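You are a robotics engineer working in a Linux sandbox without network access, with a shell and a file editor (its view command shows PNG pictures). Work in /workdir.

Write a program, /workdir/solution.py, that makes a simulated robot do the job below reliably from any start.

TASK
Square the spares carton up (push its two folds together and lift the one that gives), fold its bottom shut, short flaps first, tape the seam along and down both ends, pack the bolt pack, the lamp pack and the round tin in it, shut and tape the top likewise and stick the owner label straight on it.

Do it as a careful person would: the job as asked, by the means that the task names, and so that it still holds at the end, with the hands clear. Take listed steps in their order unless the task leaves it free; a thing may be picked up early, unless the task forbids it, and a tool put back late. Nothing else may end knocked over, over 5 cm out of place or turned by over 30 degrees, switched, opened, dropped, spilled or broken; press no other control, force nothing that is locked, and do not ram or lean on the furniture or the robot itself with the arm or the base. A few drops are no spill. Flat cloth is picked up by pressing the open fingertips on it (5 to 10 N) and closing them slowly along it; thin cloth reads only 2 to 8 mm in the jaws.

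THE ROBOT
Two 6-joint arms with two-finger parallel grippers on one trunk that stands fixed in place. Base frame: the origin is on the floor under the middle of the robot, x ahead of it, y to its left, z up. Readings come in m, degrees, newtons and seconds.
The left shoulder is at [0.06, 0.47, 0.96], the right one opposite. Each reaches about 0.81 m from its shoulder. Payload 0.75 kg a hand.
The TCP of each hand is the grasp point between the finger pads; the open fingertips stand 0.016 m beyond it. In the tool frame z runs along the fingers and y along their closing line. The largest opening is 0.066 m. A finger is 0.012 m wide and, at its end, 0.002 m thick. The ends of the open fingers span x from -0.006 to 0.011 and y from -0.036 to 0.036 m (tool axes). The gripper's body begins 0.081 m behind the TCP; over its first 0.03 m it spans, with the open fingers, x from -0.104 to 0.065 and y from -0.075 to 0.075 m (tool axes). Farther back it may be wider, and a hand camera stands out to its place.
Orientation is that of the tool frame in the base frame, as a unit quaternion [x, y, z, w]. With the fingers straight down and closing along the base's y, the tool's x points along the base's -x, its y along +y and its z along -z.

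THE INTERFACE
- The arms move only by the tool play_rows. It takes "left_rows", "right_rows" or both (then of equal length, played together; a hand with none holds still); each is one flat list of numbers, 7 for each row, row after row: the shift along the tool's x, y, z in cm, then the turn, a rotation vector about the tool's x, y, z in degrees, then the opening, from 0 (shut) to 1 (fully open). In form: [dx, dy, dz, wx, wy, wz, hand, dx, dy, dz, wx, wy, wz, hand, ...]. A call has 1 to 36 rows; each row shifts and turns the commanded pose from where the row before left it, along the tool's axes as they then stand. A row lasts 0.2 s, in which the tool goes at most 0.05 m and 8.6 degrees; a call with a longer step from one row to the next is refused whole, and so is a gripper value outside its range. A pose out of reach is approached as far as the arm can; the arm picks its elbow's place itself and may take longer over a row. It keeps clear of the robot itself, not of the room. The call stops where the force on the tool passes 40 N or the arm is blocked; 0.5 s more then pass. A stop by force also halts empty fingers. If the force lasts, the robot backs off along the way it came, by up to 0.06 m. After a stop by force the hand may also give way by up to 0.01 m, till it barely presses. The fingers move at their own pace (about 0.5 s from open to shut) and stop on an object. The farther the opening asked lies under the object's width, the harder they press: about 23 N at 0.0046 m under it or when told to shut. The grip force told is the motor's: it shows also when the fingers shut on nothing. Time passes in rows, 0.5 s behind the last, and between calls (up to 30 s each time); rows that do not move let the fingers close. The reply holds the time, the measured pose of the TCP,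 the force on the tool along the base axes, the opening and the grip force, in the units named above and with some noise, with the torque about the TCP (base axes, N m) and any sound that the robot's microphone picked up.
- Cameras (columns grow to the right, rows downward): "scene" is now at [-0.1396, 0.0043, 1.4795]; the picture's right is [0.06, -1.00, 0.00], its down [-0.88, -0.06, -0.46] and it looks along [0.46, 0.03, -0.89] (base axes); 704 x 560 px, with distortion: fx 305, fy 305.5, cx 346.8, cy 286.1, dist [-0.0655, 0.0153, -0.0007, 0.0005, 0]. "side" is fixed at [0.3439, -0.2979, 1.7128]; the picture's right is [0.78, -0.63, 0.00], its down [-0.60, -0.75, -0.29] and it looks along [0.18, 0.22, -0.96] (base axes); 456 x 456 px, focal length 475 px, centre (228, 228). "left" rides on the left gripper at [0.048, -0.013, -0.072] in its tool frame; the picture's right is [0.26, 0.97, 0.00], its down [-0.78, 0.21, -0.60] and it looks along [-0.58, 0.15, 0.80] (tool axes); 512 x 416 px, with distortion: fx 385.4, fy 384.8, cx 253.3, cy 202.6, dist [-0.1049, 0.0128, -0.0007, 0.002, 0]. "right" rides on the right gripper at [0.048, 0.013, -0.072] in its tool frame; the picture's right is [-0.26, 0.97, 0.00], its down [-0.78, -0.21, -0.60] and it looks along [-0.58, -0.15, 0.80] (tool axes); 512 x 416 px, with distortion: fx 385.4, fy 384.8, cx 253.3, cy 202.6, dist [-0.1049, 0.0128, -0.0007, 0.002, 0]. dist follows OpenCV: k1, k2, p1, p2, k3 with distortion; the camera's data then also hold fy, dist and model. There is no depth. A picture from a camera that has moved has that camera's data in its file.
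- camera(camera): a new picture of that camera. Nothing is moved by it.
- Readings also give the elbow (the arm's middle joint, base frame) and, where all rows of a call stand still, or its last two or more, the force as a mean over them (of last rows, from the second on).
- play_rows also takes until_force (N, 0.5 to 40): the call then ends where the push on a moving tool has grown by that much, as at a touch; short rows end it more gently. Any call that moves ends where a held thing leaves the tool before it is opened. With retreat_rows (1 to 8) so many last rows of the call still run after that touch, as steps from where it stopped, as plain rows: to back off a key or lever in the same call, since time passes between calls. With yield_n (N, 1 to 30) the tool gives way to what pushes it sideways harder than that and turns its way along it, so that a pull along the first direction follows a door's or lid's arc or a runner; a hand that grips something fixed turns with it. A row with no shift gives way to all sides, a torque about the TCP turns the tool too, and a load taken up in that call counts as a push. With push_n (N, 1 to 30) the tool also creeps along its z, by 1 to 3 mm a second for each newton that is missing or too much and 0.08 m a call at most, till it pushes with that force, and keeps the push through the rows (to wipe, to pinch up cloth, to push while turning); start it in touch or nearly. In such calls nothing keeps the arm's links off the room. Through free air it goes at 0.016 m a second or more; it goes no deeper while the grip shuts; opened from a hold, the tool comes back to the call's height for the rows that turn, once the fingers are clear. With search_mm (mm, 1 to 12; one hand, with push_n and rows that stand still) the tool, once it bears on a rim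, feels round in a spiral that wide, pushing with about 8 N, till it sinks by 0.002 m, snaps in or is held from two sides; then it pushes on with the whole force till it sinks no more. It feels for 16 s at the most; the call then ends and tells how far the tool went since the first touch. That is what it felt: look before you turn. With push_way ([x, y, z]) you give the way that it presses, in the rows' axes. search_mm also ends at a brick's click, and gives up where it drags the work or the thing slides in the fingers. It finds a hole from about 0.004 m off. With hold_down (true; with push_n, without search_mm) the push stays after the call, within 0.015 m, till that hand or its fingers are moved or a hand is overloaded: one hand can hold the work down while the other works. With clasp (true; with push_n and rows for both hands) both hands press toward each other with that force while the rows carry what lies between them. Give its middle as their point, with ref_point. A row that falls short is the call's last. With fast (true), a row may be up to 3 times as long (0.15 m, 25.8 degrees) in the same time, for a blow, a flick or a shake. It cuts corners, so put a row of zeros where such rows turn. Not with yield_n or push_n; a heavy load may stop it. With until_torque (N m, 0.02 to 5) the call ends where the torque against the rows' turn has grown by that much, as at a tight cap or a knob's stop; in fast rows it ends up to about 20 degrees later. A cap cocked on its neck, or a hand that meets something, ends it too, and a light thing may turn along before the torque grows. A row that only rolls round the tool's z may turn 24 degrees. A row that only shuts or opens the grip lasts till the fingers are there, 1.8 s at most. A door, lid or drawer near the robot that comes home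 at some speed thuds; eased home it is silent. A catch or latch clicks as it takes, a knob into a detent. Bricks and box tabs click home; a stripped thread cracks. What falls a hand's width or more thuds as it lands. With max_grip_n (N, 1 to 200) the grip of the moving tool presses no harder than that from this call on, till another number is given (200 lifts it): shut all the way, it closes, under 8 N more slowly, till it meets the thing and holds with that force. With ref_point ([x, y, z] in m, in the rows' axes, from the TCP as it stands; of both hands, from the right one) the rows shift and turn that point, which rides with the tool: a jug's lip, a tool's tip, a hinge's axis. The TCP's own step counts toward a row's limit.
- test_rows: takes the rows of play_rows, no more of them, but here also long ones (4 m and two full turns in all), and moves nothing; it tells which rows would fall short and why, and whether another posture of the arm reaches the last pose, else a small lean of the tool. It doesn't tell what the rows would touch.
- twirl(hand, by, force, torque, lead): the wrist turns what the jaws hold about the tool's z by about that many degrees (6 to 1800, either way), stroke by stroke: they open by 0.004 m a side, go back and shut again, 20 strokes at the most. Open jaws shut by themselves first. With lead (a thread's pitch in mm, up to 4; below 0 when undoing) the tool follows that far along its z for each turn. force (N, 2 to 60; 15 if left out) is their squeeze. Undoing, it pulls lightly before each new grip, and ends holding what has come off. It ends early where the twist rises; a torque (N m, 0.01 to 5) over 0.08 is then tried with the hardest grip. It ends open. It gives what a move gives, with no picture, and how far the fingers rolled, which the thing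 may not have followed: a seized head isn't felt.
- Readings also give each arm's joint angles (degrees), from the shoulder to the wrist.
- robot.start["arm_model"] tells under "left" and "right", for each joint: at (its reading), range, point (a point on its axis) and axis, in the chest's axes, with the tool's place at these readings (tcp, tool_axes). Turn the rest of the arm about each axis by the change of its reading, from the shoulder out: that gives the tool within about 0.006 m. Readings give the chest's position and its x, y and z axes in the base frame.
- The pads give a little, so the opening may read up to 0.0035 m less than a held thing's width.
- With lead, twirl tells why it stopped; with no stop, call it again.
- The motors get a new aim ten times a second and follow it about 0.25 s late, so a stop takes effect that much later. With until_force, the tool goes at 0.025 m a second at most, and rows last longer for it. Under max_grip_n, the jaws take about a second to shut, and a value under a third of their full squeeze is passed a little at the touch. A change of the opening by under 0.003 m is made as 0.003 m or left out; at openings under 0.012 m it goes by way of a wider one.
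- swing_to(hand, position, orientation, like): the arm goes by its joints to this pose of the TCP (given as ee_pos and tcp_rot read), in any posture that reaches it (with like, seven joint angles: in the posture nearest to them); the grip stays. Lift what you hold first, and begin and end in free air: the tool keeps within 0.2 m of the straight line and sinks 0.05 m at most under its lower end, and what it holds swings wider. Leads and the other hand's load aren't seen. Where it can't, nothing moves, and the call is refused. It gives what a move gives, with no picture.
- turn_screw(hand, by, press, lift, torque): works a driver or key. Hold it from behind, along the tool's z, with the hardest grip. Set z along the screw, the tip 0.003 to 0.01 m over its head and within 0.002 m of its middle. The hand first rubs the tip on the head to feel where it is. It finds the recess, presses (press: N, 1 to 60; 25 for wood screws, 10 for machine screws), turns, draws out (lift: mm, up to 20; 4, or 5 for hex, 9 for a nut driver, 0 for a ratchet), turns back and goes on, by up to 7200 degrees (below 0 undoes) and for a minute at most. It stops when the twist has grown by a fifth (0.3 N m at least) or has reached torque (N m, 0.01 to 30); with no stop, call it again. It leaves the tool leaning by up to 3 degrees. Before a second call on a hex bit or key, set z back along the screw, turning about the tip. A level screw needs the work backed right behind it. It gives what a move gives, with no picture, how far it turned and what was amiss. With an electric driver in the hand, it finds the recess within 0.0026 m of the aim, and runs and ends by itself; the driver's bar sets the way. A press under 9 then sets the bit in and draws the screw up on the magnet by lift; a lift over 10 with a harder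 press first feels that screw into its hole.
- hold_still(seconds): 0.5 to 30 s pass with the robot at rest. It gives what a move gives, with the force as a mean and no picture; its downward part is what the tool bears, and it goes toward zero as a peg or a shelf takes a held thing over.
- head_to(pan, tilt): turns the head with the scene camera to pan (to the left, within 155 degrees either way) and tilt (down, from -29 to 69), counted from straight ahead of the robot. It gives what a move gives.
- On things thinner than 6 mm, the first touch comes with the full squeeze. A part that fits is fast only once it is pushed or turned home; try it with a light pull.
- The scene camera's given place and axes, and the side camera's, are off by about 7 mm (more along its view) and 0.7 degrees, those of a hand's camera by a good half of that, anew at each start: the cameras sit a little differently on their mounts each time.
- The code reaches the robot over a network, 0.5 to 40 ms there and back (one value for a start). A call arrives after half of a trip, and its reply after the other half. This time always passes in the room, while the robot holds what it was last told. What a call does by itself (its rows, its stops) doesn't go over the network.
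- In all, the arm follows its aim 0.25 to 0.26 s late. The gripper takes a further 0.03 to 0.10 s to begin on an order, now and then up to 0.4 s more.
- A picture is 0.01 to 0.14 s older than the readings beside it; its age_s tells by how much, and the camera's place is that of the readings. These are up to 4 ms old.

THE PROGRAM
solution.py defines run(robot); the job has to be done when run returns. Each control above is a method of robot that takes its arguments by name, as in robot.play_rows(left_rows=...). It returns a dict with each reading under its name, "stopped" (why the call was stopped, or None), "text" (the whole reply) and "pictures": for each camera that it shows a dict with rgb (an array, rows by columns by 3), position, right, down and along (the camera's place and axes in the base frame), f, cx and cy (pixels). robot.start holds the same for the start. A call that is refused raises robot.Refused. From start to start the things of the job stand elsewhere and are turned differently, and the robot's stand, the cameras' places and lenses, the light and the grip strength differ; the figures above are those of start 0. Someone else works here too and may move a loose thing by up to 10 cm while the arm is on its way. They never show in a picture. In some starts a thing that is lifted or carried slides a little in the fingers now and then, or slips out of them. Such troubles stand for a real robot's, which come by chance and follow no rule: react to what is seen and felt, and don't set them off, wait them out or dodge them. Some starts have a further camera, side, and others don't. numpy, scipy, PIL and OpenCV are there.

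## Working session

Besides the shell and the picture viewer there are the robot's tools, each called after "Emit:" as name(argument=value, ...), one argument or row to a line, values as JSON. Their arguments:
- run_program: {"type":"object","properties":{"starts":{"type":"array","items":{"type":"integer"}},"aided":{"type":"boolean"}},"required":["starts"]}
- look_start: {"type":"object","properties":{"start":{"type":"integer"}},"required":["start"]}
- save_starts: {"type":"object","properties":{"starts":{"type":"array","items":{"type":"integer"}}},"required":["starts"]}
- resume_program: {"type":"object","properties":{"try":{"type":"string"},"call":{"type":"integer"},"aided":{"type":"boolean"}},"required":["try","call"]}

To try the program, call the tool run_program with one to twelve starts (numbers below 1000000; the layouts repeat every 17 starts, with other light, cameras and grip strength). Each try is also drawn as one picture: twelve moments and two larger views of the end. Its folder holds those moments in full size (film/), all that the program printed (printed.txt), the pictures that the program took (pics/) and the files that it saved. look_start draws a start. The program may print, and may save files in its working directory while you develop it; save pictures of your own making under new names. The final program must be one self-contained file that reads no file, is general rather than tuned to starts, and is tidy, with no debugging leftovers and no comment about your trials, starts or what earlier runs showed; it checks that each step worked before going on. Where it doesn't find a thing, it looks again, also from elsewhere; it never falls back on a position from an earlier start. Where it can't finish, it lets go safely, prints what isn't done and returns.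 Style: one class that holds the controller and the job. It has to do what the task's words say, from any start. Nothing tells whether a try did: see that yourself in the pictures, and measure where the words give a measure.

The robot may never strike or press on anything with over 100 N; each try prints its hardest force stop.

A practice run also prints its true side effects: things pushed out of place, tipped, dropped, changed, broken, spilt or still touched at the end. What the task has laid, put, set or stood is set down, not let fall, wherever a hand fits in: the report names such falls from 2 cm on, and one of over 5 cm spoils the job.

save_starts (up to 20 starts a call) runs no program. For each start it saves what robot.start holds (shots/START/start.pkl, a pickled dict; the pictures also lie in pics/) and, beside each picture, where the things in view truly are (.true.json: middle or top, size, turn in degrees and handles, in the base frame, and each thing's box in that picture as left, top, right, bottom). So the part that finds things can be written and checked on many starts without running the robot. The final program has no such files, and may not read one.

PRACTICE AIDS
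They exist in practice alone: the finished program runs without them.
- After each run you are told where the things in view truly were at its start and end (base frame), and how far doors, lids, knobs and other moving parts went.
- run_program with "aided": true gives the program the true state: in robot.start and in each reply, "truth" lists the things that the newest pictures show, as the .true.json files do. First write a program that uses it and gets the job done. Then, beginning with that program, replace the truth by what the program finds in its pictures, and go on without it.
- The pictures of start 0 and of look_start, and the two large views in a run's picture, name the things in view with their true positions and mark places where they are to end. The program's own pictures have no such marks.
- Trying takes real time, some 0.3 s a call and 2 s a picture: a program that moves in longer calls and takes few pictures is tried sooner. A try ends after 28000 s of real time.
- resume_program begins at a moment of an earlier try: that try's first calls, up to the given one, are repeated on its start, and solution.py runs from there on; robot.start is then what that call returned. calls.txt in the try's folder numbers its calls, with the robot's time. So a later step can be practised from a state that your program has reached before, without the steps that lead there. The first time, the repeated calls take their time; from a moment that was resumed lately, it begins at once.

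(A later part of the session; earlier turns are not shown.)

View /workdir/v/a.png

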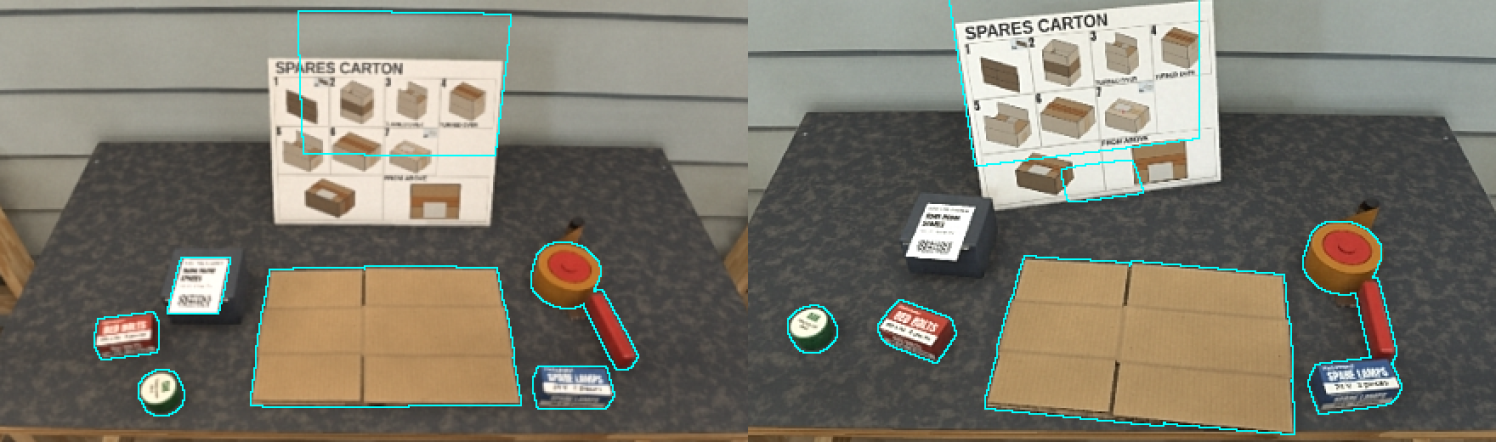

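```bash
cd /workdir && wc -l src/*.py dev/*.py | tail -60 && cat src/a_geom.py src/b_camera.py src/c_world.py
```

```text
    82 src/k_pack.py
    58 src/l_label.py
    67 dev/ba.py
    23 dev/ba2.py
    45 dev/ba3.py
    28 dev/ba4.py
    86 dev/base.py
    32 dev/cam.py
   135 dev/dev.py
     6 dev/dog.py
    26 dev/e1.py
    29 dev/e10.py
    25 dev/e11.py
     5 dev/e12.py
    19 dev/e13.py
    28 dev/e14.py
    18 dev/e15.py
     9 dev/e16.py
     9 dev/e17.py
    33 dev/e18.py
    23 dev/e19.py
    38 dev/e2.py
    10 dev/e20.py
     8 dev/e21.py
     6 dev/e22.py
    17 dev/e23.py
    12 dev/e24.py
     8 dev/e25.py
    14 dev/e26.py
    23 dev/e27.py
    10 dev/e28.py
    16 dev/e29.py
    33 dev/e3.py
    10 dev/e30.py
    18 dev/e31.py
    13 dev/e32.py
    15 dev/e33.py
    13 dev/e34.py
    12 dev/e35.py
    14 dev/e36.py
    32 dev/e4.py
    18 dev/e5.py
     8 dev/e6.py
    35 dev/e7.py
    22 dev/e8.py
    33 dev/e9.py
    48 dev/fake.py
    17 dev/fg.py
    20 dev/fr.py
    23 dev/fr2.py
    54 dev/kin.py
     6 dev/lib.py
    27 dev/lib2.py
    17 dev/m.py
    31 dev/maps.py
    34 dev/pick.py
    43 dev/truth.py
     1 dev/verbose.py
    81 dev/x.py
  3000 total
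"""Erects, tapes, packs, closes and labels the spares carton with two arms."""
import itertools
import re
from types import SimpleNamespace

import cv2
import numpy as np
from scipy.optimize import least_squares
from scipy.spatial.transform import Rotation

X, Y, Z = np.eye(3)
HANDS = ('left', 'right')
TABLE = 0.72

# The arms: geometry, joint limits, servo stiffness (N m / rad) and lag (degrees).
SIDE = {'left': -1.0, 'right': 1.0}
SHOULDER = {'left': np.array([0.06, 0.47, 0.96]), 'right': np.array([0.06, -0.47, 0.96])}
UPPER, FORE, HAND, CRANK = 0.3058, 0.3, 0.1997, 11.23
LIMITS = np.array([[-172, 172], [-101, 69], [14, 175], [-172, 172], [-102, 123], [-172, 172]], float)
STIFFNESS = np.array([65.0, 150.0, 150.0, 80.0, 100.0, 15.0])
FRICTION = np.array([0.24, 0.10, 0.19, 0.15, 0.12, 0.33])
LOAD_FRICTION = np.array([0.0, 0.095, 0.085, 0.0, 0.0, 0.0])
DROOP = np.array([0.0, 0.16, 0.14, 0.7, 0.4, 0.0])
TIP, JAW = 0.016, 0.066
PARKED = np.array([0.0, -25.0, 115.0, 0.0, 88.0, 0.0])
STRETCHED = np.array([0.0, 0.0, 103.0, 70.0, 15.0, -70.0])
SURVEY = np.array([[58, -17, 136, -75, 41, -60], [45, -20, 120, -40, 55, -79], [54, 44, 60, -59, 108, -73],
                   [23, 39, 50, 26, 109, -18], [6, 30, 75, 62, 96, 26], [29, 25, 58, 7, 98, 108],
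                   [35, 15, 80, 0, 100, 60], [-12, 12, 95, 50, 80, 30], [8, 15, 80, -10, 100, 0]], float)


# ------------------------------------------------------------------ geometry

def unit(v):
    v = np.asarray(v, float)
    return v / np.linalg.norm(v)


def frame(z, y=None, x=None):
    """Axes (as columns) with the given z, and y or x as near as possible to the given one."""
    z = unit(z)
    if y is None:
        y = np.cross(z, x)
    x = unit(np.cross(y, z))
    return np.column_stack([x, np.cross(z, x), z])


def cos(deg):
    return np.cos(np.radians(deg))


def sin(deg):
    return np.sin(np.radians(deg))


def rx(deg):
    c, s = cos(deg), sin(deg)
    return np.array([[1.0, 0, 0], [0, c, -s], [0, s, c]])


def ry(deg):
    c, s = cos(deg), sin(deg)
    return np.array([[c, 0, s], [0, 1.0, 0], [-s, 0, c]])


def rz(deg):
    c, s = cos(deg), sin(deg)
    return np.array([[c, -s, 0], [s, c, 0], [0, 0, 1.0]])


def turned(vector):
    """The rotation matrix of a rotation vector in degrees."""
    return cv2.Rodrigues(np.radians(np.asarray(vector, float)))[0]


def turn_of(R):
    """The rotation vector, in degrees, of a rotation matrix."""
    return Rotation.from_matrix(R).as_rotvec(degrees=True)


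def heading(v):
    return float(np.degrees(np.arctan2(v[1], v[0])))


def wrap(deg, period=360.0):
    return (deg + period / 2) % period - period / 2


def chain(hand, q):
    """The TCP, the tool's axes, and a point and an axis of each joint."""
    s = SIDE[hand]
    R1 = rz(s * q[0])
    elbow = SHOULDER[hand] + UPPER * (R1 @ ry(q[1] + CRANK))[:, 2]
    R3 = R1 @ ry(q[1] + q[2])
    wrist = elbow + FORE * R3[:, 2]
    R5 = R3 @ rz(s * q[3]) @ ry(q[4])
    R = R5 @ rz(s * q[5])
    points = np.array([SHOULDER[hand], SHOULDER[hand], elbow, wrist, wrist, wrist])
    axes = np.array([s * Z, R1[:, 1], R1[:, 1], s * R3[:, 2], R5[:, 1], s * R[:, 2]])
    return wrist + HAND * R[:, 2], R, points, axes


def fk(hand, q):
    return chain(hand, q)[:2]


def ik(hand, p, R, near=None):
    """Joint angles for a tool pose, or None: the wrist bent down, or as near as can be to `near`."""
    s = SIDE[hand]
    w = np.asarray(p) - HAND * R[:, 2] - SHOULDER[hand]
    c = (w @ w - UPPER ** 2 - FORE ** 2) / (2 * UPPER * FORE)
    if abs(c) > 1:
        return None
    e = np.arccos(c)
    lean = np.arctan2(np.hypot(w[0], w[1]), w[2]) - np.arctan2(FORE * np.sin(e), UPPER + FORE * np.cos(e))
    q1, q2, q3 = heading(w), np.degrees(lean) - CRANK, np.degrees(e) + CRANK
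    M = (rz(q1) @ ry(q2 + q3)).T @ R
    q = np.array([s * q1, q2, q3, s * heading(M[:, 2]), np.degrees(np.arccos(np.clip(M[2, 2], -1, 1))),
                  s * heading([-M[2, 0], M[2, 1]])])
    return q if near is None else min(q, flipped(q), key=lambda a: np.abs(a - near).sum())


def flipped(q):
    """The other posture of the wrist that gives the same tool pose."""
    return np.array([*q[:3], wrap(q[3] + 180), -q[4], wrap(q[5] + 180)])


def margin(q):
    """How far, in degrees, a posture is from the nearest joint limit."""
    return -99.0 if q is None else float(min((q - LIMITS[:, 0]).min(), (LIMITS[:, 1] - q).min()))


def way(p, R, grip=None, push=(0, 0, 0)):
    """A waypoint: tool pose, opening in m (None keeps it) and the force to push with."""
    return SimpleNamespace(p=np.asarray(p, float), R=R, grip=grip, push=np.asarray(push, float))


def tip_way(p, R, grip=None, push=(0, 0, 0)):
    """A waypoint given by the place of the fingertips."""
    return way(np.asarray(p, float) - TIP * R[:, 2], R, grip, push)



def moved(w, by, grip=None):
    return way(w.p + by, w.R, w.grip if grip is None else grip)

# ------------------------------------------------------------------- cameras

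def mounted(hand, error=np.zeros(6)):
    """Place and axes of a hand's camera in the tool frame."""
    s = SIDE[hand]
    axes = frame([-0.5772, -0.1531 * s, 0.8021], y=[-0.7752, -0.2062 * s, -0.5972])
    return np.array([0.0485, 0.0128 * s, -0.0725]) + error[:3], turned(error[3:]) @ axes


def looking(hand, eye, target, up):
    """The tool pose whose camera looks from the eye at the target, the picture's bottom toward `up`."""
    c, C = mounted(hand)
    R = frame(np.subtract(target, eye), y=up) @ C.T
    return way(eye - R @ c, R)


def view_of(picture):
    u, _, vt = np.linalg.svd(np.column_stack([picture['right'], picture['down'], picture['along']]))
    K = np.array([[picture['f'], 0, picture['cx']], [0, picture.get('fy', picture['f']), picture['cy']], [0, 0, 1.0]])
    return SimpleNamespace(rgb=np.ascontiguousarray(picture['rgb']), p=np.array(picture['position'], float), R=u @ vt,
                           K=K, dist=np.array(picture.get('dist', np.zeros(5)), float),
                           free=np.ones(picture['rgb'].shape[:2], np.uint8))


def project(view, points):
    c = (np.asarray(points, float) - view.p) @ view.R
    depth = np.maximum(c[..., 2], 1e-3)
    x, y = c[..., 0] / depth, c[..., 1] / depth
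    k1, k2, p1, p2, k3 = view.dist
    r2 = np.minimum(x * x + y * y, 2.5)
    k = 1 + r2 * (k1 + r2 * (k2 + r2 * k3))
    xs, ys = np.clip(x, -2, 2), np.clip(y, -2, 2)
    u = x * k + 2 * p1 * xs * ys + p2 * (r2 + 2 * xs * xs)
    v = y * k + p1 * (r2 + 2 * ys * ys) + 2 * p2 * xs * ys
    return np.stack([u * view.K[0, 0] + view.K[0, 2], v * view.K[1, 1] + view.K[1, 2]], -1)


def rays(view, pixels):
    flat = cv2.undistortPointsIter(np.asarray(pixels, float).reshape(-1, 1, 2), view.K, view.dist, None, None,
                                   (3, 20, 1e-6))[:, 0]
    return np.column_stack([flat, np.ones(len(flat))]) @ view.R.T


def on_level(view, pixels, z):
    d = rays(view, pixels)
    return view.p + d * ((z - view.p[2]) / np.minimum(d[:, 2], -1e-3))[:, None]


def sample(image, pixels):
    """Bilinear samples of an image, zero outside it."""
    flat = np.clip(np.asarray(pixels, np.float32), -9, 9999).reshape(-1, 2)
    padded = np.resize(flat, (-(-len(flat) // 512), 512, 2))
    values = cv2.remap(image, padded[..., 0], padded[..., 1], cv2.INTER_LINEAR)
    return values.reshape(-1, *image.shape[2:])[:len(flat)].reshape(*np.shape(pixels)[:-1], *image.shape[2:])


def level_grid(x0, x1, y0, y1, z, step):
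    return np.stack(np.broadcast_arrays(np.arange(x1, x0, -step)[:, None], np.arange(y1, y0, -step)[None], z), -1)


def finger_points(opening):
    """The corners of both fingers in the tool frame."""
    one = np.array([[x, y, z] for z, xs, ys in ((TIP, (-0.002, 0.009), (0, 0.002)),
                                               (-0.036, (-0.023, 0.026), (0.003, 0.025)),
                                               (-0.055, (-0.028, 0.030), (0.004, 0.027)),
                                               (-0.078, (-0.021, 0.021), (0.006, 0.027)))
                    for x in xs for y in ys]) + [0, opening / 2, 0]
    return one, one * [1, -1, 1]


def block(xs, ys, zs):
    return np.array([[x, y, z] for x in xs for y in ys for z in zs], float)


HAND_BLOCKS = (block((-0.024, 0.024), (-0.075, 0.075), (-0.102, -0.078)),
               block((0.024, 0.066), (-0.022, 0.022), (-0.097, -0.074)),
               block((-0.106, -0.035), (-0.025, 0.025), (-0.150, -0.098)),
               block((-0.035, 0.028), (-0.035, 0.035), (-0.215, -0.100)))


def peak(a, b, c):
    """Where the parabola through three neighbouring values tops, from the middle one."""
    return 0.5 * (a - c) / np.minimum(a - 2 * b + c, -1e-9)


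def outline_mask(view, points, grow=0):
    """The picture of the convex body with these corners."""
    mask = np.zeros(view.free.shape, np.uint8)
    points = np.asarray(points)
    t = np.linspace(0, 1, 9)[:, None, None, None]
    dense = (points[:, None] * t + points[None] * (1 - t)).reshape(-1, 3)
    dense = dense[(dense - view.p) @ view.R[:, 2] > 0.004]
    if len(dense) > 2:
        hull = cv2.convexHull(np.clip(project(view, dense), -5000, 5000).round().astype(np.int32))
        cv2.fillConvexPoly(mask, hull, 1)
        if grow:
            cv2.polylines(mask, [hull], True, 1, 2 * grow)
    return mask


def grain(view, grid, fine, coarse):
    """The table's mottling as seen from above, and where the bare table shows."""
    pixels = project(view, grid)
    rgb = sample(view.rgb, pixels).astype(np.float32)
    soft = cv2.GaussianBlur(rgb, (0, 0), 2 * fine)
    top = soft.max(2)
    seen = (sample(view.free * 255, pixels) > 250) & (top - soft.min(2) < 0.3 * top + 4)
    seen &= (grid - view.p) @ -Z > 0.4 * np.linalg.norm(grid - view.p, axis=-1)
    if seen.any():
        seen &= top < 1.9 * np.median(top[seen])
    level = np.log(rgb.mean(2) + 8)

    def blur(sigma):
        weight = seen.astype(np.float32)
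        return cv2.GaussianBlur(level * weight, (0, 0), sigma) / (cv2.GaussianBlur(weight, (0, 0), sigma) + 1e-3)

    return (blur(fine) - blur(coarse)) * seen, seen.astype(np.uint8)


def table_matches(views):
    """Spots of the table seen in two views: the views' numbers and the rays in each camera's axes."""
    step = 0.0015
    grid = level_grid(0.18, 0.98, -0.7, 0.7, TABLE, step)
    sift, found = cv2.SIFT_create(1200, contrastThreshold=0.02), []
    for view in views:
        texture, seen = grain(view, grid, 0.7, 14)
        keys, codes = sift.detectAndCompute(np.clip(128 + 450 * texture, 0, 255).astype(np.uint8),
                                            cv2.erode(seen, np.ones((9, 9))))
        at = np.array([key.pt for key in keys]).reshape(-1, 2)
        spots = grid[0, 0] - step * np.column_stack([at[:, 1], at[:, 0], np.zeros(len(at))])
        found.append((spots[:, :2].astype(np.float32), (spots - view.p) @ view.R, codes))
    matcher, matches = cv2.BFMatcher(), []
    for i, (spots_i, rays_i, codes_i) in enumerate(found):
        for j, (spots_j, rays_j, codes_j) in enumerate(found[:i]):
            if min(len(spots_i), len(spots_j)) < 20:
                continue
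            near = ((np.abs(spots_i[:, None, 0] - spots_j[None, :, 0]) < 0.11)
                    & (np.abs(spots_i[:, None, 1] - spots_j[None, :, 1]) < 0.11)).astype(np.uint8)
            pairs = np.array([(m[0].queryIdx, m[0].trainIdx) for m in matcher.knnMatch(codes_i, codes_j, 2, mask=near)
                              if len(m) == 2 and m[0].distance < 0.75 * m[1].distance])
            if len(pairs) < 14:
                continue
            H, inliers = cv2.findHomography(spots_i[pairs[:, 0]], spots_j[pairs[:, 1]], cv2.RANSAC, 0.0012)
            if H is not None and inliers.sum() >= 14:
                pairs = pairs[inliers.ravel() > 0]
                matches += [(i, j, rays_i[a], rays_j[b]) for a, b in pairs[::-(-len(pairs) // 40)]]
    return [np.array(column) for column in zip(*matches)]



# ------------------------------------------------------ the things of the job

# The carton: inner length and width, height of the long and short walls, flap length and board thickness.
LONG, SHORT, HIGH, LOW, FLAP, BOARD = 0.24, 0.17, 0.101, 0.093, 0.086, 0.0035
# The heading of the seam, toward the robot and its left, at which both arms reach all flaps and the tape's whole run.
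SEAM = 155.0


def body(p, R, size):
    return SimpleNamespace(p=np.array(p, float), R=R, size=np.array(size, float))


def carton(p, R, skew=90.0, flaps=((0, 0, 0, 0), (0, 0, 0, 0))):
    """The carton's state: middle, axes (length, width, tube), corner angle, and its upper and lower flaps' folds."""
    return SimpleNamespace(p=np.array(p, float), R=R, skew=float(skew), flaps=np.array(flaps, float))


def lying(fold, yaw, skew):
    """The carton on its front wall, by the middle of its left fold on the table."""
    R = rz(yaw) @ np.column_stack([Y, Z, X])
    return carton(fold + R @ [-(LONG + SHORT * cos(skew)) / 2, BOARD + SHORT * sin(skew) / 2, 0], R, skew)


def wall(box, k):
    """Wall k (0 and 2 are the short ones): its middle, outward and lengthwise directions, length and height."""
    across = np.array([-cos(box.skew), sin(box.skew), 0])
    sign = 1 if k < 2 else -1
    if k % 2:
        middle, out, length, height = across * SHORT / 2, Y, LONG, HIGH
    else:
        middle, out, length, height = X * LONG / 2, np.cross(across, Z), SHORT, LOW
    middle = box.p + sign * box.R @ (middle + out * BOARD / 2)
    return SimpleNamespace(p=middle, hinge=middle + box.R[:, 2] * height / 2, out=sign * box.R @ out,
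                           along=sign * box.R @ np.cross(Z, out), length=length, height=height)


def flap(box, k, fold):
    """Wall k with the directions of its upper flap at this fold: from the crease to the edge, and off its outside."""
    w, tube = wall(box, k), box.R[:, 2]
    w.reach, w.face = tube * cos(fold) - w.out * sin(fold), w.out * cos(fold) + tube * sin(fold)
    return w


def panels(box):
    """The four walls, the four upper flaps and the four lower flaps as thin bodies."""
    walls, tube = [wall(box, k) for k in range(4)], box.R[:, 2]
    parts = [body(w.p, frame(w.out, y=tube), (w.length, w.height, BOARD)) for w in walls]
    for up, folds in zip((tube, -tube), box.flaps):
        for w, fold in zip(walls, folds):
            reach = up * cos(fold) - w.out * sin(fold)
            parts.append(body(w.p + up * w.height / 2 + reach * FLAP / 2,
                              frame(w.out * cos(fold) + up * sin(fold), y=reach), (w.length - 0.006, FLAP, BOARD)))
    return parts


def skin(corners, step=0.014):
    """Points all over a six-sided body whose corners are ordered as block() orders them."""
    c = np.reshape(corners, (2, 2, 2, 3))
    shares = [np.linspace(0, 1, 2 + int(np.linalg.norm(np.diff(c, axis=k), axis=-1).max() / step)) for k in range(3)]
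    points = np.einsum('ia,jb,kc,abcd->ijkd', *(np.column_stack([1 - t, t]) for t in shares), c)
    outer = np.ones(points.shape[:3], bool)
    outer[1:-1, 1:-1, 1:-1] = False
    return points[outer]


def corners_of(thing):
    return thing.p + block(*np.outer(thing.size, (-0.5, 0.5))) @ thing.R.T


FINGER_SKIN = np.vstack([skin(finger_points(0)[0][k:k + 8], 0.008) for k in (0, 4, 8)])
PALM_SKIN = np.vstack([skin(corners) for corners in HAND_BLOCKS])
FURNITURE = (body((0.7, 0, TABLE - 0.1), np.eye(3), (1.1, 2, 0.2)), body((-0.1, 0, 0.73), np.eye(3), (0.56, 1.3, 0.2)))


def finger_skin(opening):
    finger = FINGER_SKIN + [0, opening / 2, 0]
    return np.vstack([finger, finger * [1, -1, 1]])


def hand_skin(opening):
    return np.vstack([finger_skin(opening), PALM_SKIN])


def gap(points, bodies):
    """The least distance of the points from the bodies; below zero inside one."""
    least, middle = 0.1, points.mean(0)
    radius = np.linalg.norm(points - middle, axis=1).max()
    for thing in bodies:
        if np.linalg.norm(np.maximum(np.abs((middle - thing.p) @ thing.R) - thing.size / 2, 0)) < radius + least:
            d = np.abs((points - thing.p) @ thing.R) - thing.size / 2
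            least = min(least, (np.linalg.norm(np.maximum(d, 0), axis=1) + np.minimum(d.max(1), 0)).min())
    return least



# The tape gun, in its own axes as it lies on its side: x from the handle to the roller, z up.
GUN_GRIP, GUN_BALANCE, GUN_MASS = np.array([-0.053, -0.017, -0.004]), np.array([0.025, -0.003, 0.0]), 0.36
ROLLER, ROLLER_RADIUS, ROLL = np.array([0.142, -0.051, 0.0]), 0.012, np.array([0.038, 0.011, 0.0])
GUN_SKIN = np.vstack([skin(block((-0.153, -0.022), (-0.027, -0.007), (-0.015, 0.015))),
                      skin(block((0.09, 0.154), (-0.063, -0.02), (-0.028, 0.026))),
                      [ROLL + rz(a) @ [0.052, 0, z] for a in range(0, 360, 15) for z in (-0.028, 0, 0.028)]])

# What is packed, from the right end on: size, and where along the carton it is lowered and where it is set down.
GOODS = {'round tin': ((0.055, 0.055, 0.031), -0.075, -0.089), 'lamp pack': ((0.1, 0.046, 0.04), -0.024, -0.037),
         'bolt pack': ((0.085, 0.05, 0.035), 0.031, 0.022)}
```

```bash
cd /workdir && cat src/c_xfind.py && cat /tmp/a.py && cat dev/lib2.py
```

```text
# ------------------------------------------------ finding things in pictures

def drum(radius, low, high):
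    return np.array([[radius * cos(a), radius * sin(a), z] for a in range(0, 360, 20) for z in (low, high)])


def slab(x, y, z):
    return block(*np.outer((x, y, z), (-0.5, 0.5)))


# How each thing looks: the height of its middle, its colours with their weights, and its shape as convex parts.
LOOKS = {
    'leaflet': (0.133, {'white': 1.0}, [slab(0.002, 0.42, 0.282) @ ry(20).T - 0.048 * X]),
    'gun': (0.029, {'orange': 1.0, 'red': 1.0},
            [ROLL + drum(0.052, -0.024, 0.024), block((-0.153, -0.022), (-0.027, -0.007), (-0.015, 0.015))]),
    'label': (0.075, {'white': 1.0}, [slab(0.114, 0.076, 0.0004)]),
    'bolt pack': (0.0175, {'red': 1.0, 'white': 0.7}, [slab(0.085, 0.05, 0.035)]),
    'lamp pack': (0.02, {'blue': 1.0, 'white': 0.7}, [slab(0.1, 0.046, 0.04)]),
    'round tin': (0.0155, {'green': 1.0, 'white': 0.8}, [drum(0.0277, -0.0155, 0.0155)]),
}


def ramp(value, low, high):
    return np.clip((value - low) / (high - low), 0, 1)


def coloured(view, weights):
    """For each pixel, from 0 to 1, how well it has one of the colours."""
    rgb = cv2.GaussianBlur(view.rgb.astype(np.float32), (0, 0), 0.7) + 6
    a, b = np.log(rgb[..., 0] / rgb[..., 1]), np.log(rgb[..., 1] / rgb[..., 2])
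    grey = np.abs(a - 0.02) + np.abs(b - 0.03) < 0.15
    if grey.any():
        a, b = a - np.median(a[grey]), b - np.median(b[grey])
    maps = {'brown': ramp(b, 0.12, 0.24) * ramp(a, 0.04, 0.12) * ramp(1.6 * b - a, 0, 0.1),
            'orange': ramp(b, 0.5, 0.7) * ramp(a, 0.25, 0.35),
            'red': ramp(a - 1.3 * b, 0.06, 0.25) * ramp(a, 0.08, 0.25),
            'blue': ramp(-a - b, 0.2, 0.45) * ramp(-b, 0.05, 0.15),
            'green': ramp(-a, 0.06, 0.2) * ramp(b, -0.02, 0.08),
            'white': ramp(rgb.min(2), 105, 150) * ramp(np.abs(a) + np.abs(b), 0.45, 0.25)}
    return np.minimum(sum(weight * maps[name] for name, weight in weights.items()), 1).astype(np.float32)


def silhouette(view, parts, grow=0):
    return np.max([np.zeros_like(view.free)] + [outline_mask(view, part, grow) for part in parts], axis=0)


def search(view, likely, free, model, guesses):
    """Slides each guess (x, y, ...) of a model over the table, and returns the one that covers the colour best."""
    image, best = np.pad((likely - 0.5) * free, 150), (-np.inf, guesses[0])
    for x in guesses:
        parts = model(x)
        mask, middle = silhouette(view, parts), np.vstack(parts).mean(0)
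        rim = cv2.dilate(mask, np.ones((7, 7)))
        left, top, width, height = cv2.boundingRect(rim)
        if mask.any():
            template = (1.5 * mask - 0.5 * rim)[top:top + height, left:left + width].astype(np.float32)
            spots = level_grid(0.18, 0.95, -0.62, 0.62, middle[2], 0.003).reshape(-1, 3)
            score = sample(cv2.matchTemplate(image, template, cv2.TM_CCORR),
                           project(view, spots) - project(view, middle) + [left + 150, top + 150])
            if score.max() > best[0]:
                best = (score.max(), np.array([*(x[:2] + (spots[score.argmax()] - middle)[:2]), *x[2:]]))
    return best[1]


def outline(view, free, parts):
    """Points along the visible outline of convex parts, as weights of their corners, with outward normals."""
    corners, weights, normals, first = np.vstack(parts), [], [], 0
    for part in parts:
        local = (part - view.p) @ view.R
        if local[:, 2].min() > 0.01:
            flat = (local[:, :2] / local[:, 2:]).astype(np.float32)
            hull = cv2.convexHull(flat, returnPoints=False).ravel()
            for i, j in zip(hull, np.roll(hull, -1)):
                count = int(np.linalg.norm(part[j] - part[i]) / 0.004)
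                for t in (np.arange(count) + 0.5) / max(count, 1):
                    weights.append(np.bincount([first + i, first + j], [1 - t, t], len(corners)))
                    normals.append(unit((flat[j] - flat[i])[::-1] * [1, -1]))
        first += len(part)
    weights, normals = np.reshape(weights, (-1, len(corners))), np.reshape(normals, (-1, 2))
    if len(weights):
        pixels = project(view, weights @ corners)
        keep = (sample(free * (1 - silhouette(view, parts)) * 255, pixels + 2.5 * normals) > 200)
        keep &= sample(free * 255, pixels - 2 * normals) > 200
        weights, normals = weights[keep], normals[keep]
    return weights, normals


def edge_offsets(view, likely, pixels, normals, reach):
    """How far along each normal, in pixels, the colour ends at an edge; NaN where it does not."""
    steps = np.arange(-int(2 * reach) - 8, int(2 * reach) + 9) / 2
    line = pixels[:, None] + steps[:, None] * normals[:, None]
    beside = (normals[:, ::-1] * [1, -1])[:, None]
    rgb = sum(sample(view.rgb, line + k * beside).astype(float) for k in (-1, 0, 1)) / 3
    slope = np.linalg.norm(np.roll(rgb, -1, 1) - np.roll(rgb, 1, 1), axis=2)
    colour = sample(likely, line)
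    inside, outside = (np.mean([np.roll(colour, side * k, 1) for k in span], 0)
                       for side, span in ((1, range(1, 7)), (-1, range(3, 9))))
    score = (np.sqrt(slope) * (inside - outside) * (1 - 0.3 * (steps / reach) ** 2))[:, 8:-8]
    rows, k = np.arange(len(pixels)), score.argmax(1) + 8
    for _ in range(3):
        k = k + np.argmax([slope[rows, k + d] for d in (-1, 0, 1)], 0) - 1
    offsets = steps[k] + np.clip(peak(*(slope[rows, k + d] for d in (-1, 0, 1))), -1, 1) / 2
    return np.where(score.max(1) > 0.8, offsets, np.nan)


def fit_outline(sights, model, guess, spread):
    """Fits a model to its outline in (view, colour, unhidden) sights. Returns it and the share of outline met."""
    x, spread = np.array(guess, float), np.array(spread, float)
    for reach in (0.016, 0.01, 0.006, 0.004):
        parts = model(x)
        corners = np.vstack(parts)
        nudged = [np.vstack(model(x + 0.02 * step)) for step in np.diag(spread)]
        slopes, misses = [np.zeros((0, len(x)))], [np.zeros(0)]
        for view, likely, free in sights:
            weights, normals = outline(view, free, parts)
            if len(weights):
                pixels = project(view, weights @ corners)
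                metres = np.maximum((weights @ corners - view.p) @ view.R[:, 2], 0.05) / view.K[0, 0]
                offsets = edge_offsets(view, likely, pixels, normals, max(2.0, reach / np.median(metres)))
                misses.append(offsets * metres)
                slopes.append(np.column_stack([((project(view, weights @ c) - pixels) * normals).sum(1) * metres / 0.02
                                               for c in nudged]))
        misses = np.concatenate(misses)
        met, step = ~np.isnan(misses), np.zeros(len(x))
        J, miss = np.vstack(slopes)[met], misses[met]
        if len(miss) < 12:
            return x, 0.0
        for scale in reach * np.array([1, 0.5, 0.3, 0.25, 0.25]):
            trust = 1 / (1 + ((miss - J @ step) / scale) ** 2) / 0.003 ** 2
            step = np.linalg.solve(J.T * trust @ J + np.eye(len(x)), J.T * trust @ miss + (guess - x) / spread)
        x = x + step * spread
    return x, (np.abs(miss - J @ step) < 0.003).sum() / len(misses)


def placing(name):
    """The model of a thing that stands on the table: its parts for a given x, y and heading."""
    height, _, parts = LOOKS[name]
    return lambda x: [[x[0], x[1], TABLE + height] + part @ rz(x[2]).T for part in parts]


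def rested(box, x):
    """The carton on the table at a given x and y, turned further by a given angle, with a given corner angle."""
    box = carton([x[0], x[1], 0], rz(x[2]) @ box.R, x[3], box.flaps)
    box.p[2] = TABLE - min(corners_of(part)[:, 2].min() for part in panels(box))
    return box

exec(open('/workdir/dev/lib2.py').read())
ims=[]
for r,s in (('011_start1',1),('011_start4',4)):
    V=views(r); T=shot(s)[1]
    for v in V: T.update(getattr(v,'truth',{}))
    th=true_things(T); tb=true_box(T); v=V[0]; found=[]; im=None
    print(T.get('leaflet'))
    for name in ['carton']+list(LOOKS):
        t0=time.time()
        if name=='carton':
            b0=lying(np.array([.45,0,TABLE]),0,2); model=lambda x:[corners_of(p) for p in panels(rested(b0,x))]; col={'brown':1}; G=[(y,2) for y in range(-30,31,6)]; sp=(.02,.02,5,1)
        else: model=placing(name); col=LOOKS[name][1]; G=[(y,) for y in (range(-40,41,10) if name in('gun','leaflet') else [0] if name=='round tin' else range(-90,90,12))]; sp=(.02,.02,8)
        S=[(w,coloured(w,col),w.free*(1-silhouette(w,found,2))) for w in V]
        x=np.array([.45,0])
        for _ in range(2): x=search(*S[0],model,[np.array([*x[:2],*g]) for g in G])
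        x1,q1=fit_outline(S[:1],model,x,sp); t1=time.time()-t0
        x2,q2=fit_outline(S[1:],model,x1,sp)
        tr=np.array([*tb.p[:2],heading(tb.R[:,2]),tb.skew]) if name=='carton' else np.array([*th[name].p[:2],heading(th[name].R[:,0])+90*(name=='label')]) if name in th else 0*x
        e=lambda x:[round(float(a),1) for a in [*(1000*(x-tr)[:2]),*wrap((x-tr)[2:],180)]]
        print(name,e(x),e(x1),round(q1,2),e(x2),round(q2,2),round(t1,1))
        found+=model(x1)
    m=silhouette(v,found); im=v.rgb.copy(); im[(cv2.dilate(m,np.ones((3,3)))-m)>0]=(0,255,255); ims.append(im[110:370,130:570])
tile(ims,2,1.7)
import json,glob,os,sys,pickle,time
for f in sorted(glob.glob('/workdir/src/[a-c]*.py')): exec(compile(open(f).read(),f,'exec'))
np.set_printoptions(precision=4, suppress=True, linewidth=200)
def save(f,a): cv2.imwrite(f,a[...,::-1] if a.ndim==3 else a)
exec(open('/workdir/dev/truth.py').read())
EDGES12=[(i,j) for i in range(8) for j in range(i) if bin(i^j).count('1')==1]
def draw(v,bodies,col=(255,0,0),im=None,s=2,gain=1.3):
    if im is None: im=cv2.resize(np.clip(v.rgb*gain,0,255).astype(np.uint8),None,fx=s,fy=s,interpolation=cv2.INTER_CUBIC)
    for b in bodies:
        c=corners_of(b)
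        for i,j in EDGES12:
            P=np.linspace(c[i],c[j],12); P=P[(P-v.p)@v.R[:,2]>.02]
            if len(P)>1: cv2.polylines(im,[(((project(v,P)+.5)*s-.5)*8).round().astype(np.int32)],False,col,1,cv2.LINE_AA,3)
    return im
def tile(ims,cols,f=1.0,out='/workdir/v/a.png'):
    H,W=max(i.shape[0] for i in ims),max(i.shape[1] for i in ims)
    A=np.zeros((-(-len(ims)//cols)*H,cols*W,3),np.uint8)
    for k,i in enumerate(ims): A[k//cols*H:k//cols*H+i.shape[0],k%cols*W:k%cols*W+i.shape[1]]=i if i.ndim==3 else i[...,None]
    save(out,cv2.resize(A,None,fx=f,fy=f,interpolation=cv2.INTER_AREA))
def views(r): return pickle.load(open(glob.glob(f'/workdir/runs/{r}*/views.pkl')[0],'rb'))
def state(r,n=9999):
    S=pickle.load(open(glob.glob(f'/workdir/runs/{r}*/states.pkl')[0],'rb')); return pickle.loads(S[max(k for k in S if k<=n)])
def shot(s):
    P = pickle.load(open(f'/workdir/shots/{s}/start.pkl','rb'))['pictures']; T={}
    for f in glob.glob(f'/workdir/shots/{s}/pics/*.true.json'):
        for t in json.load(open(f))['things']: T[t['name'].replace('spares carton','').strip()]=t
    return {k:view_of(p) for k,p in P.items()}, T
```

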